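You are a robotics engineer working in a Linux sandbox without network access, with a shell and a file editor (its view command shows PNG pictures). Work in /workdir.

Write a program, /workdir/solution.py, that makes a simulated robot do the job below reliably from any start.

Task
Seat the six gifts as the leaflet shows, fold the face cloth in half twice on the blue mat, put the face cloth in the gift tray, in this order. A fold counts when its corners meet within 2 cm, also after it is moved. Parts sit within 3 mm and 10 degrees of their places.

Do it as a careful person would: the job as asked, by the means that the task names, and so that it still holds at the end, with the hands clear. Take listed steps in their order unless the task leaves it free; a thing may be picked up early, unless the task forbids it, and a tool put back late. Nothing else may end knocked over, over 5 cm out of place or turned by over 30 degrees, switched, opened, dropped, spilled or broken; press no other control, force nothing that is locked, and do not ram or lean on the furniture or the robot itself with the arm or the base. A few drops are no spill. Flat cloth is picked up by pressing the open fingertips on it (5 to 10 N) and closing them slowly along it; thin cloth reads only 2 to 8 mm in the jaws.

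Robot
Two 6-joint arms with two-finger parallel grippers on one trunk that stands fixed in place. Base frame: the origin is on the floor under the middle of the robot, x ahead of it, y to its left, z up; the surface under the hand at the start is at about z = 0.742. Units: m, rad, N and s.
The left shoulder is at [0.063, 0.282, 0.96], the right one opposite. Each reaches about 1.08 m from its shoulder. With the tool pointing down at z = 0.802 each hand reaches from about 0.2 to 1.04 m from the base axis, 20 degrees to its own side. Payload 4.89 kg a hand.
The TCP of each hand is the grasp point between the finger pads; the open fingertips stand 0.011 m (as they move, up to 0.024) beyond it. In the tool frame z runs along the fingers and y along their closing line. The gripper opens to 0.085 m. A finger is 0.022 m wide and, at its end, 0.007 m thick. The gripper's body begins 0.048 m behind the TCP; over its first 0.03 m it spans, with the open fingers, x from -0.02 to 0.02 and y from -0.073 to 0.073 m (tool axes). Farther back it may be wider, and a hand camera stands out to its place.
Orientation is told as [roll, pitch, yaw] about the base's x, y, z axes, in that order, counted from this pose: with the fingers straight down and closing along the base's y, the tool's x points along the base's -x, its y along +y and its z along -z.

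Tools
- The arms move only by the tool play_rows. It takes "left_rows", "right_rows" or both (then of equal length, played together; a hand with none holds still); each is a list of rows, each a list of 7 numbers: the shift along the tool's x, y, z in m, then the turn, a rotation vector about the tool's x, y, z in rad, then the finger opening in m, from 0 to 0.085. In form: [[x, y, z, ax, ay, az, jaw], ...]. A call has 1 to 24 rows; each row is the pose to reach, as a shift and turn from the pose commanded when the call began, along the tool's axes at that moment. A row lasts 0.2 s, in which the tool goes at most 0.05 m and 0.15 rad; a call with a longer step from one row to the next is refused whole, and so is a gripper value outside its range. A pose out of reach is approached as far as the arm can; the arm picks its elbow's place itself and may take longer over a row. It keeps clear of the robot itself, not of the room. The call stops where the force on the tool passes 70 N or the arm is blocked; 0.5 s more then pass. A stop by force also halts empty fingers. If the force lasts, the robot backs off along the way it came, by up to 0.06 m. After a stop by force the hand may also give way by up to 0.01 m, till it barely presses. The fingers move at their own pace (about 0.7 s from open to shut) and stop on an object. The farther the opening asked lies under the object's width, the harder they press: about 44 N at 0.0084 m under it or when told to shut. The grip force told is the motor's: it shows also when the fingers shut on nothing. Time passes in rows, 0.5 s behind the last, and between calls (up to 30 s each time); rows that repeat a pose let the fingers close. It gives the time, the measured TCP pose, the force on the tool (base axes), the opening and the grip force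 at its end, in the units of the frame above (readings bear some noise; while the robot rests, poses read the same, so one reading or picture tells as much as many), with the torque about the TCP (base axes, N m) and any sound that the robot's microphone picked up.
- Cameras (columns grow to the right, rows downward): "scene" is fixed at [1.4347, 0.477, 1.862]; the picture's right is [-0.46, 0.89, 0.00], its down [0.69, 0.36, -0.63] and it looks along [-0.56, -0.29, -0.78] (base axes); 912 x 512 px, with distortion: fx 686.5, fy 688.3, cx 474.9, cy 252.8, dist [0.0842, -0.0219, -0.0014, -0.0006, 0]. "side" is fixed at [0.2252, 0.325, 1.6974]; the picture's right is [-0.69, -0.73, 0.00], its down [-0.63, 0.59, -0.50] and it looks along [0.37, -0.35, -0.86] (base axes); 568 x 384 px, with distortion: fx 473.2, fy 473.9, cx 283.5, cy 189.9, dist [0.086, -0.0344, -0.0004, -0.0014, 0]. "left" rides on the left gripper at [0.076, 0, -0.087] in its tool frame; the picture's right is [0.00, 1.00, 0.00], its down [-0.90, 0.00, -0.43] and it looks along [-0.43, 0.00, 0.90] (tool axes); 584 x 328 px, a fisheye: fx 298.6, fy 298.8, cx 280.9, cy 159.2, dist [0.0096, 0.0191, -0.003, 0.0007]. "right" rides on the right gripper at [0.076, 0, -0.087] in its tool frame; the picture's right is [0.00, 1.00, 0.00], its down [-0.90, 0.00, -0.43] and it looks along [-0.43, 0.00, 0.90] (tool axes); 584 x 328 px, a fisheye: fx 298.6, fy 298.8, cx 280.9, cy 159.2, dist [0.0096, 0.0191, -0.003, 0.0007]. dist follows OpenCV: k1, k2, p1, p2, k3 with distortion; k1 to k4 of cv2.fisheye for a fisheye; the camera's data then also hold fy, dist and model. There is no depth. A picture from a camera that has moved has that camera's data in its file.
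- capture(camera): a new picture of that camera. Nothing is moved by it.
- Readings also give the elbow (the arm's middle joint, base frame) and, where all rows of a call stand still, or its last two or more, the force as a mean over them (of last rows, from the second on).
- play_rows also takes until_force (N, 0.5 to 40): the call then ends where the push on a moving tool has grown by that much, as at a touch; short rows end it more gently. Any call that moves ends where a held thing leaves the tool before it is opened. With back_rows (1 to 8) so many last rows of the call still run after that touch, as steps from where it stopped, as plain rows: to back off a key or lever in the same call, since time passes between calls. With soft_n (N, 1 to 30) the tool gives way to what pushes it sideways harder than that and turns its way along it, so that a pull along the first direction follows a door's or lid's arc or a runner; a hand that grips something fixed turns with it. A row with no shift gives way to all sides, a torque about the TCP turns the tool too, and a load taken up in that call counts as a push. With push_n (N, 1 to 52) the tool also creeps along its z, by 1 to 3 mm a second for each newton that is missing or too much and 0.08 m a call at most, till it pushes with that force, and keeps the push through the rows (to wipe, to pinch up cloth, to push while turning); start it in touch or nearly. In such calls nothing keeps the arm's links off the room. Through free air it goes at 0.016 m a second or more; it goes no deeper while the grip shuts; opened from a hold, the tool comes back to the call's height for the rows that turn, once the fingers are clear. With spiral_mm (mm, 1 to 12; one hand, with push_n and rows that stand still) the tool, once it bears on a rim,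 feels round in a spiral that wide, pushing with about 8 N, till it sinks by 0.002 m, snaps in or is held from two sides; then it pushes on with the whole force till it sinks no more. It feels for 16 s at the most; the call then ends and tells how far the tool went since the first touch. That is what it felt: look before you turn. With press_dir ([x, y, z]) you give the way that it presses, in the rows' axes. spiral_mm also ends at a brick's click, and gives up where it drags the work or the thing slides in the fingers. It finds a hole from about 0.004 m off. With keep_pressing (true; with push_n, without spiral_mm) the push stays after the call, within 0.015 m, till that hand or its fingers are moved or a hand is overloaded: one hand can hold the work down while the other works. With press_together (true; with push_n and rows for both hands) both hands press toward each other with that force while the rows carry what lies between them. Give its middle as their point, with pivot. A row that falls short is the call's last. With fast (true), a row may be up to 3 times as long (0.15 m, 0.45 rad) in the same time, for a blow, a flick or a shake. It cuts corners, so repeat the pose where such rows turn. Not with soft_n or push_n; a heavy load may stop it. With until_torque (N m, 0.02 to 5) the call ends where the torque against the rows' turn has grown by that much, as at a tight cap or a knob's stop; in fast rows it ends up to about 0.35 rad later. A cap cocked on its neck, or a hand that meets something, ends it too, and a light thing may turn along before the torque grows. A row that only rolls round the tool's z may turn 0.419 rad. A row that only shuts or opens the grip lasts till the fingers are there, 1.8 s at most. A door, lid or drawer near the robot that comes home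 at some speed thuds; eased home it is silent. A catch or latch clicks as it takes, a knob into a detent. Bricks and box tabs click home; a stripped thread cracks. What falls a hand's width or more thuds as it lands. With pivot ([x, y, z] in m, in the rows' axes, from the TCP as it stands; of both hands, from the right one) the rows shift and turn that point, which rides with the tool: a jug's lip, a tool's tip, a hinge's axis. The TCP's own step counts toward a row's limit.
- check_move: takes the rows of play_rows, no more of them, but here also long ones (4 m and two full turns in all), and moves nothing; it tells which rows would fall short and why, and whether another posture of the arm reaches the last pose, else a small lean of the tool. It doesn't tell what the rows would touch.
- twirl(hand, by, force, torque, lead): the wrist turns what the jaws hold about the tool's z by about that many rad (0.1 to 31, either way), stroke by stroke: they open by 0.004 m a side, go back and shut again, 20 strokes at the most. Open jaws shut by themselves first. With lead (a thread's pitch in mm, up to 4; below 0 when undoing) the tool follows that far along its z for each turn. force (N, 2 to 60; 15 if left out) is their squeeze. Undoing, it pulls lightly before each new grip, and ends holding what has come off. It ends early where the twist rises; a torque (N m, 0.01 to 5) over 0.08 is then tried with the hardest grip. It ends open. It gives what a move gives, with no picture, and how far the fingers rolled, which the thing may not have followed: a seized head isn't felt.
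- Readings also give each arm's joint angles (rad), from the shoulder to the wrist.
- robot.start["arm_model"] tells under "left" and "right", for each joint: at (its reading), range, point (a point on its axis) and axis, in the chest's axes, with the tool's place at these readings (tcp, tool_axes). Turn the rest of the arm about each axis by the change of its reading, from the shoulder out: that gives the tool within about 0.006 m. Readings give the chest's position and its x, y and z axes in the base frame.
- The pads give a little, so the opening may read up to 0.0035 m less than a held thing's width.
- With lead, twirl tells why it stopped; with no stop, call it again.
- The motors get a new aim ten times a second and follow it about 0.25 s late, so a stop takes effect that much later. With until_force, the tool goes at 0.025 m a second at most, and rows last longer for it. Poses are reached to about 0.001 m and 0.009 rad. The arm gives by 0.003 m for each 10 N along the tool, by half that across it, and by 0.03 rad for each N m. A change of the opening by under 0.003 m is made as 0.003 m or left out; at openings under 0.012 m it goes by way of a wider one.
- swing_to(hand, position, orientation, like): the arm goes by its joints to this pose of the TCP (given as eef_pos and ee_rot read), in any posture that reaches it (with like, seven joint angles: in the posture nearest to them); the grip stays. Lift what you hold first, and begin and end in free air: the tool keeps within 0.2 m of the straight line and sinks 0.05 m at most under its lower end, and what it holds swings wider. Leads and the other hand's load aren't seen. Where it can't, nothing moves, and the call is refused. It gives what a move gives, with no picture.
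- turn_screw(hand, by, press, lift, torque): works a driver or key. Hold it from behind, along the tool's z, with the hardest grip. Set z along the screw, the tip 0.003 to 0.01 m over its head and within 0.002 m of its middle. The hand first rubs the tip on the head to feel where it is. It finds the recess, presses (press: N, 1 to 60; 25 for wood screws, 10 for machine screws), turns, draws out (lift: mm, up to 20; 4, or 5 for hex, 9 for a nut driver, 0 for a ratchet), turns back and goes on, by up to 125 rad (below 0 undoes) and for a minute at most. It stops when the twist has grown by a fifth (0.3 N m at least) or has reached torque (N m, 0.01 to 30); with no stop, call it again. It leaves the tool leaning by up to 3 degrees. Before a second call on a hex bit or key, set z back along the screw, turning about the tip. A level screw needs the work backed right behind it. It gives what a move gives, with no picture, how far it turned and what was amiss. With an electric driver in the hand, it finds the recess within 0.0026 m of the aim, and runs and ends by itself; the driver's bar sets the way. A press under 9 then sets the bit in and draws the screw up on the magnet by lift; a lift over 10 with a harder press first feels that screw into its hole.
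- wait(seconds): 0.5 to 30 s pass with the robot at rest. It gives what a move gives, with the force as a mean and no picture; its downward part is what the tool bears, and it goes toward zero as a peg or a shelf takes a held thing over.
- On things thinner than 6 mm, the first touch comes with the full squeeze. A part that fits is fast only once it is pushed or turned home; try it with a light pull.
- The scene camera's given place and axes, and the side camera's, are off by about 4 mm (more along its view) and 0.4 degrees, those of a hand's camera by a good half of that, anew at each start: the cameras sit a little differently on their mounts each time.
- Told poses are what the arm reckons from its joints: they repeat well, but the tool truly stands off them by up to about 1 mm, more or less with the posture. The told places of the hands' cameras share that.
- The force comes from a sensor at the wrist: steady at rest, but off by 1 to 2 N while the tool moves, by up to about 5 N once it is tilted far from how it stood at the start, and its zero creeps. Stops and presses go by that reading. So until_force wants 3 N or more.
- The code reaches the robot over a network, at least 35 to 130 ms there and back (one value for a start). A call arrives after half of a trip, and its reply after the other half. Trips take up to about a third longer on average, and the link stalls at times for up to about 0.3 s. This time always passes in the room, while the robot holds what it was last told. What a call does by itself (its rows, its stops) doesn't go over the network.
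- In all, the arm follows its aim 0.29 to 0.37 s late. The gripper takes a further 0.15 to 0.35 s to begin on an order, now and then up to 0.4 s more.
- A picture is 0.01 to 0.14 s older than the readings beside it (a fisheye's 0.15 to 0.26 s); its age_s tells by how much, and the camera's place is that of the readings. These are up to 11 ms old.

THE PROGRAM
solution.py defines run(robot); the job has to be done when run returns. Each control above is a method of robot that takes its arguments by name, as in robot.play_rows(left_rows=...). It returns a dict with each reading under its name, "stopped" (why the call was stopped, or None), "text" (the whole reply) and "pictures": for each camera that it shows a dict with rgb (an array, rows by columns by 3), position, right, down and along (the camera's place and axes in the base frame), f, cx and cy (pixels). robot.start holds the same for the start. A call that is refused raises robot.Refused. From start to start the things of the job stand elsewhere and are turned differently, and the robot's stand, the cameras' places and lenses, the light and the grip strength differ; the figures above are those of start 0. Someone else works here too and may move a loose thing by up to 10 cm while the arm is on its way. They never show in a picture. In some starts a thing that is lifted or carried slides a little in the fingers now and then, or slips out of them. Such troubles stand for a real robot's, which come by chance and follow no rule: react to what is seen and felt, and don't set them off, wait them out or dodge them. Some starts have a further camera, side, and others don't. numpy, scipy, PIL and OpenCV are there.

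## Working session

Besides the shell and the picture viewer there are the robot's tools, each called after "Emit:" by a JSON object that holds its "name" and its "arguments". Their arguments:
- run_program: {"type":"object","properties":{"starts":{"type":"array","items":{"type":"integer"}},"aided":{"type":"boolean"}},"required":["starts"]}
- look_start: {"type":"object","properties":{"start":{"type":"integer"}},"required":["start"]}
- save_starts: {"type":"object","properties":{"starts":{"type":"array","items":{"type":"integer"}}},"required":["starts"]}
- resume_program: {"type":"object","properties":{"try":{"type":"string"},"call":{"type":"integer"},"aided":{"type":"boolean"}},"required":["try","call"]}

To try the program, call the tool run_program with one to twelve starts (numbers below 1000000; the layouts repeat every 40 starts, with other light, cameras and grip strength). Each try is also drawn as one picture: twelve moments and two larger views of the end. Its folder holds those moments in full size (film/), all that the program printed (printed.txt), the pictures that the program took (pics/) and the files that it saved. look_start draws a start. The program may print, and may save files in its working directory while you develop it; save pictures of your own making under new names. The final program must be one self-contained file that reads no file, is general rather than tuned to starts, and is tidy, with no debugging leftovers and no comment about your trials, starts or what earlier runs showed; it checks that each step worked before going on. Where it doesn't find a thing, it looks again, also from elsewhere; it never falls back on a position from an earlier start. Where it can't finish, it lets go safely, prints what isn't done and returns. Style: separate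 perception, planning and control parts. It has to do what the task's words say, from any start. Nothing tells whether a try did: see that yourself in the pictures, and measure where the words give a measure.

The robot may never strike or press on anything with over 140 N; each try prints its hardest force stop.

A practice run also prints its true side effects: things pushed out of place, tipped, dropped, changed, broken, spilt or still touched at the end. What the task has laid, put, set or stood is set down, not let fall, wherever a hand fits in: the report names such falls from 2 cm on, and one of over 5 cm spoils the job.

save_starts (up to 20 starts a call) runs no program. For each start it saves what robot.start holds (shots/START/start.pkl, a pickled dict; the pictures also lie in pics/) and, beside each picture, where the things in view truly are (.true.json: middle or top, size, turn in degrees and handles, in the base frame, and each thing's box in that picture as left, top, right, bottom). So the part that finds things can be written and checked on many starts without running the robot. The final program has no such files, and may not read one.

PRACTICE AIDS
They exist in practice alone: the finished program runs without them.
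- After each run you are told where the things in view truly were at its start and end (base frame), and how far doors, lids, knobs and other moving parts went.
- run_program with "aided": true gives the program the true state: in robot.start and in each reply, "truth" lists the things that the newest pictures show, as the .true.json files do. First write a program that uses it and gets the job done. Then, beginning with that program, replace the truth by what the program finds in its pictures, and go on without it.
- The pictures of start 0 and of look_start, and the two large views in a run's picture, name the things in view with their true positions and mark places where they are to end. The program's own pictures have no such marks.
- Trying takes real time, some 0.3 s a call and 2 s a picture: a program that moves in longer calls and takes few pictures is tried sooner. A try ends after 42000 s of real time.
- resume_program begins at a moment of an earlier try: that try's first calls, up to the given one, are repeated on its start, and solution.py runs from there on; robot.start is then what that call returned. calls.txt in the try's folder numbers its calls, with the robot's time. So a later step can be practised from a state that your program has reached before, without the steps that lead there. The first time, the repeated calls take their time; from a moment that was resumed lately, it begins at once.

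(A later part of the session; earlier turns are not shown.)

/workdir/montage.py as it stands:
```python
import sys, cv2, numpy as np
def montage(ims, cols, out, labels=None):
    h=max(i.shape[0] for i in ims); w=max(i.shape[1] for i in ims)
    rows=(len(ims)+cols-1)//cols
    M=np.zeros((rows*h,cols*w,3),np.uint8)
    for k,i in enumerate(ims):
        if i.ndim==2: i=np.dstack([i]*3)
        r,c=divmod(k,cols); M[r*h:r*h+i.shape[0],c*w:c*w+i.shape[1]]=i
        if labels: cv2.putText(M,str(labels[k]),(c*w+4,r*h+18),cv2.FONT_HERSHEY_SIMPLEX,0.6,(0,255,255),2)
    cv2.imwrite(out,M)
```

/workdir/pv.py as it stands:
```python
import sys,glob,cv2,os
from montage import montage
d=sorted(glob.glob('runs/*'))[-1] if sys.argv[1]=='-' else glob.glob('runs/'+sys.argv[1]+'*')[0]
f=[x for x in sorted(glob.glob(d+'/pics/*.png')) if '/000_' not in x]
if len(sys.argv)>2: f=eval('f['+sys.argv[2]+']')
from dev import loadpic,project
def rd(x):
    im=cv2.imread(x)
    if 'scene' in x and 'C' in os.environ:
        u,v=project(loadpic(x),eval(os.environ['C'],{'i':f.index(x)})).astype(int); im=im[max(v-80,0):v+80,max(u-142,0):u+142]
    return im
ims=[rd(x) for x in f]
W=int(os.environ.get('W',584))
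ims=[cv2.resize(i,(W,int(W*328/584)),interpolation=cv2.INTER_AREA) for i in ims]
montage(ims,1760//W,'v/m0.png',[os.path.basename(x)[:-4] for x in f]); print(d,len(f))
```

Emit:
{"name": "resume_program", "arguments": {"try": "016_start23", "call": 183, "aided": true}}

```text
start 23: the program ran to its end; ended at 307 s after 22 calls; force stops 0; side effects: none; picture: runs/018_start23/film.png
truly, at the start (base frame, m): gift tray middle [0.363, -0.057, 0.759], turned 178.0 degrees; face cream jar middle [0.619, -0.235, 0.76], turned 145.0 degrees; serum bottle middle [0.65, 0.059, 0.754], turned 150.0 degrees; eye cream pot middle [0.517, -0.075, 0.756], turned -99.0 degrees; lip balm pot middle [0.558, 0.084, 0.756], turned 130.0 degrees; guest soap middle [0.544, -0.159, 0.754], turned 21.0 degrees; guest soap middle [0.458, 0.138, 0.754], turned 76.0 degrees; face cloth middle [0.831, -0.016, 0.768], its own corners [[0.903, 0.014, 0.745], [0.793, -0.038, 0.747], [0.721, -0.065, 0.745], [0.887, -0.053, 0.774]], 25% lying open; blue mat top [0.615, -0.066, 0.742], turned -179.0 degrees; gift tray top [0.361, -0.11, 0.746], turned 178.0 degrees; gift leaflet middle [0.497, -0.417, 0.873], turned -179.0 degrees; boxed perfume middle [0.778, -0.653, 0.925], turned 98.0 degrees
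truly, at the end (base frame, m): gift tray middle [0.363, -0.057, 0.759], turned 178.0 degrees; face cream jar middle [0.436, 0.027, 0.784], turned 158.0 degrees; serum bottle middle [0.382, 0.031, 0.778], turned 178.0 degrees; eye cream pot middle [0.335, 0.007, 0.78], turned -100.0 degrees; lip balm pot middle [0.336, 0.059, 0.78], turned 131.0 degrees; guest soap middle [0.288, 0.009, 0.778], turned -2.0 degrees; guest soap middle [0.29, 0.059, 0.778], turned -2.0 degrees; face cloth middle [0.36, -0.092, 0.761], its own corners [[0.404, -0.145, 0.776], [0.397, -0.153, 0.749], [0.423, -0.154, 0.749], [0.419, -0.163, 0.754]], 27% lying open; blue mat top [0.615, -0.066, 0.742], turned -179.0 degrees; gift tray top [0.361, -0.11, 0.746], turned 178.0 degrees; gift leaflet middle [0.497, -0.417, 0.873], turned -179.0 degrees
 own [[0.739, -0.122, 0.768], [0.744, -0.13, 0.745], [0.756, -0.132, 0.749], [0.752, -0.141, 0.756]] 0.27 0.784 []
before [-7.  0.  1. 10.] [  6.   0. -12.  -9.]
touch t 282.5 left [0.7501, -0.0906, 0.7695] [0.248, 0.002, 1.461] F [-0.2, 0.0, 4.0] w 0.0557 g 0.8
scooped t 285.0 left [0.7418, -0.0886, 0.7711] [0.33, 0.003, 1.463] F [4.2, -2.3, 4.5] w 0.032 g 0.9
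shut t 287.6 left [0.7403, -0.0879, 0.7747] [0.338, 0.012, 1.464] F [0.6, -2.1, 12.9] w 0.0141 g 24.1
 own [[0.717, -0.108, 0.777], [0.739, -0.128, 0.754], [0.747, -0.126, 0.757], [0.751, -0.132, 0.769]] 0.24 0.781 []
 own [[0.717, -0.108, 0.777], [0.739, -0.128, 0.754], [0.747, -0.126, 0.757], [0.751, -0.132, 0.769]] 0.24 0.781 []
 t 293.9 left [0.6506, -0.0795, 0.9384] [0.34, 0.004, 1.463] F [1.5, 0.2, -0.8] w 0.0122 g 19.9
 own [[0.631, -0.104, 0.942], [0.644, -0.118, 0.918], [0.654, -0.117, 0.918], [0.66, -0.124, 0.931]] 0.13 0.944 []
 own [[0.284, -0.134, 0.946], [0.297, -0.148, 0.922], [0.308, -0.145, 0.921], [0.314, -0.153, 0.933]] 0.13 0.947 []
 own [[0.333, -0.135, 0.856], [0.346, -0.149, 0.832], [0.357, -0.146, 0.831], [0.363, -0.154, 0.843]] 0.15 0.857 []
 t 302.6 left [0.4001, -0.1117, 0.7848] [0.34, 0.016, 1.536] F [0.2, 0.0, 3.6] w 0.0125 g 19.7
 own [[0.379, -0.132, 0.789], [0.4, -0.15, 0.759], [0.407, -0.148, 0.763], [0.413, -0.156, 0.776]] 0.21 0.791 []
 t 305.9 left [0.3998, -0.1116, 0.7899] [-0.01, 0.011, 1.538] F [0.2, 0.0, 0.4] w 0.0451 g 0.1
 own [[0.404, -0.145, 0.776], [0.397, -0.153, 0.749], [0.423, -0.154, 0.749], [0.419, -0.163, 0.754]] 0.27 0.781 []
after [-8.  0.  0.  9.] [ -7.   0. -26. -22.]
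 own [[0.404, -0.145, 0.776], [0.397, -0.153, 0.749], [0.423, -0.154, 0.749], [0.419, -0.163, 0.754]] 0.27 0.781 []
real 154.02240920066833 306.9
```

```bash
cd /workdir && W=440 C="[[.72,-.09,.76],[.72,-.09,.76],[.72,-.09,.76],[.66,-.08,.86],[.32,-.11,.86],[.35,-.11,.8],[.37,-.11,.78],[.37,-.11,.78],[.37,-.11,.78]][i]" python pv.py -
```

```text
Traceback (most recent call last):
  File "/workdir/pv.py", line 12, in <module>
    ims=[rd(x) for x in f]
         ~~^^^
  File "/workdir/pv.py", line 10, in rd
    u,v=project(loadpic(x),eval(os.environ['C'],{'i':f.index(x)})).astype(int); im=im[max(v-80,0):v+80,max(u-142,0):u+142]
                           ~~~~^^^^^^^^^^^^^^^^^^^^^^^^^^^^^^^^^^
  File "<string>", line 1, in <module>
IndexError: list index out of range
```

View /workdir/v/m0.png

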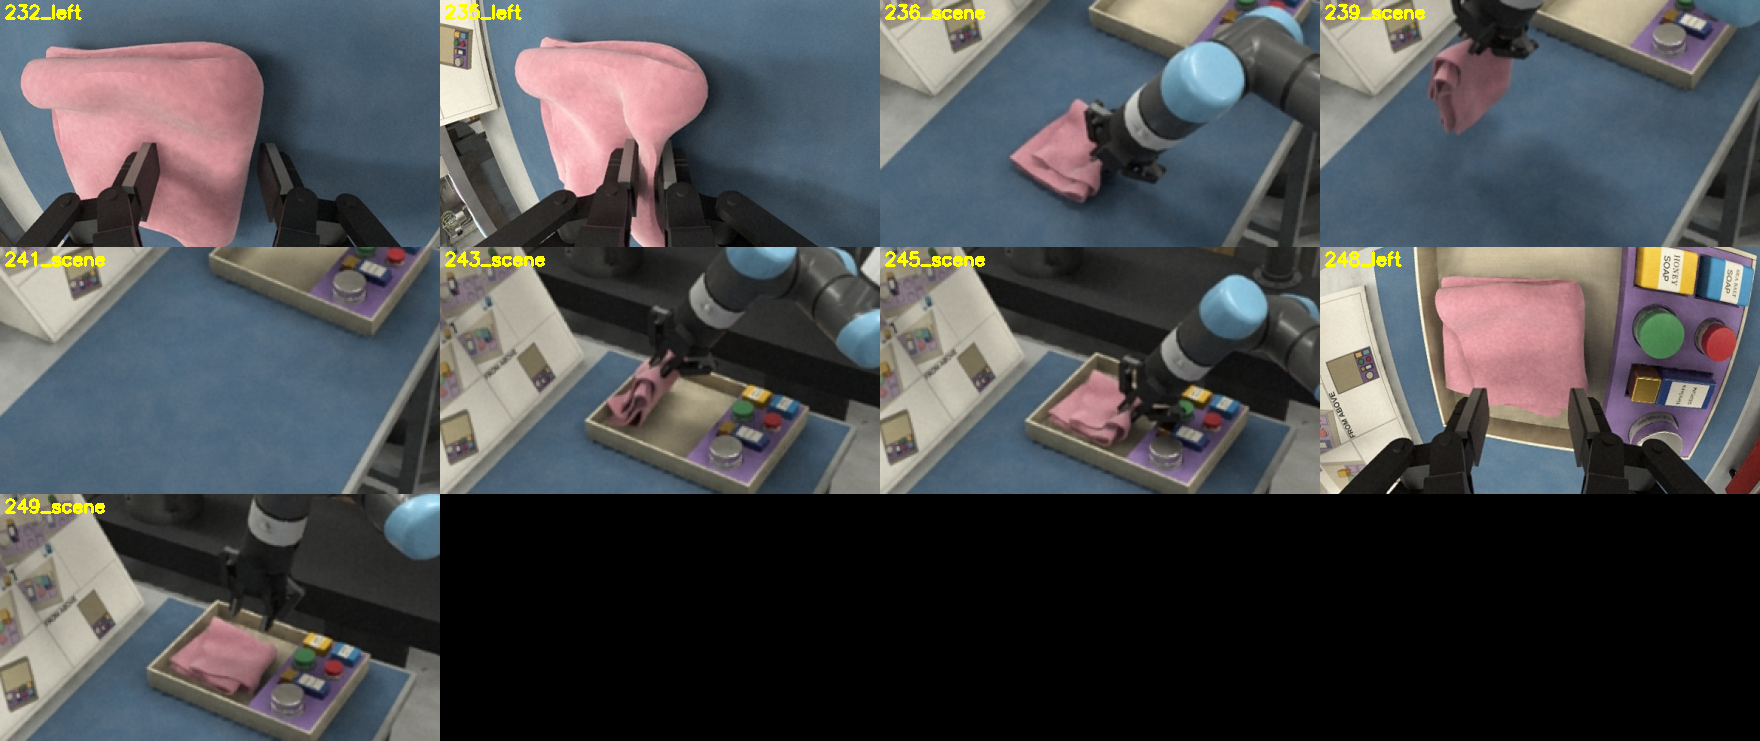

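```bash
cd /workdir && ls runs/018*/pics/*.png | xargs -n1 basename | tr '\n' ' '; W=440 C="([[.72,-.09,.76]]*4+[[.66,-.08,.86],[.32,-.11,.86],[.35,-.11,.8]]+[[.37,-.11,.78]]*9)[i]" python pv.py -
```

```text
228_left.png 232_left.png 236_left.png 237_scene.png 240_scene.png 242_scene.png 244_scene.png 246_scene.png 249_left.png 250_scene.png runs/018_start23 10
```

View /workdir/v/m0.png

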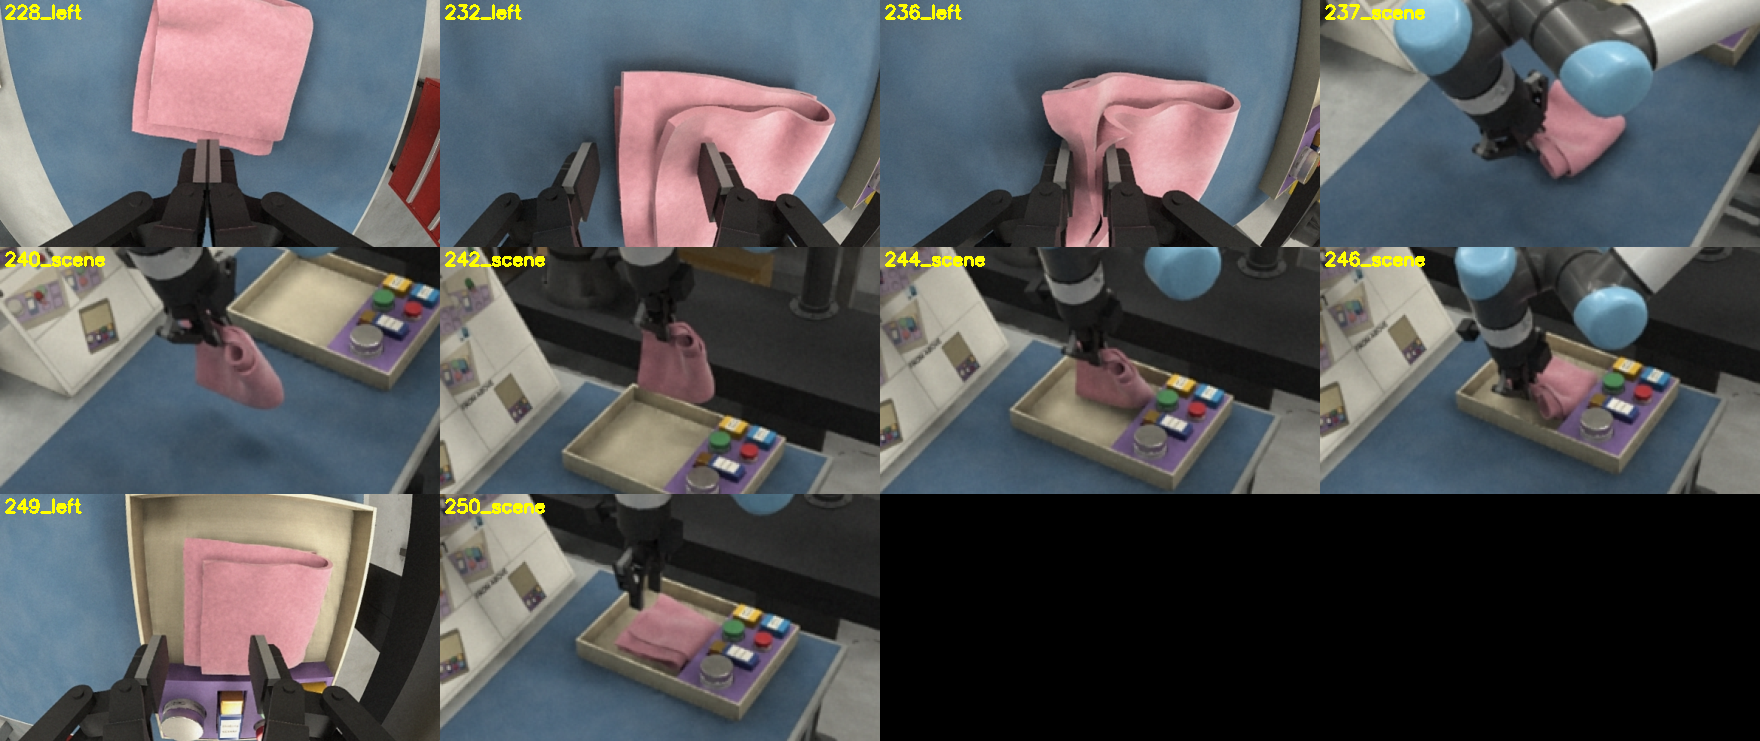

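```bash
cd /workdir
cat > solution.py <<'E'
import time,os
def run(robot):
    print(time.time(), os.cpu_count())
    for i in range(3): robot.play_rows(left_rows=[[0,0,-.001*k*(-1)**i,0,0,0,.085] for k in range(1,25)])
    print(time.time())
    print({k:(v if k not in('pictures','arm_model','text') else '') for k,v in robot.start.items()})
    import numpy as np,scipy,cv2,sys
    print(np.__version__,scipy.__version__,cv2.__version__,sys.version)
    t=time.time(); a=np.random.rand(1000,1000); b=a@a; print(time.time()-t)
    t=time.time(); s=0
    for i in range(3000000): s+=i
    print(time.time()-t)
E
```

```text
(no output)
```

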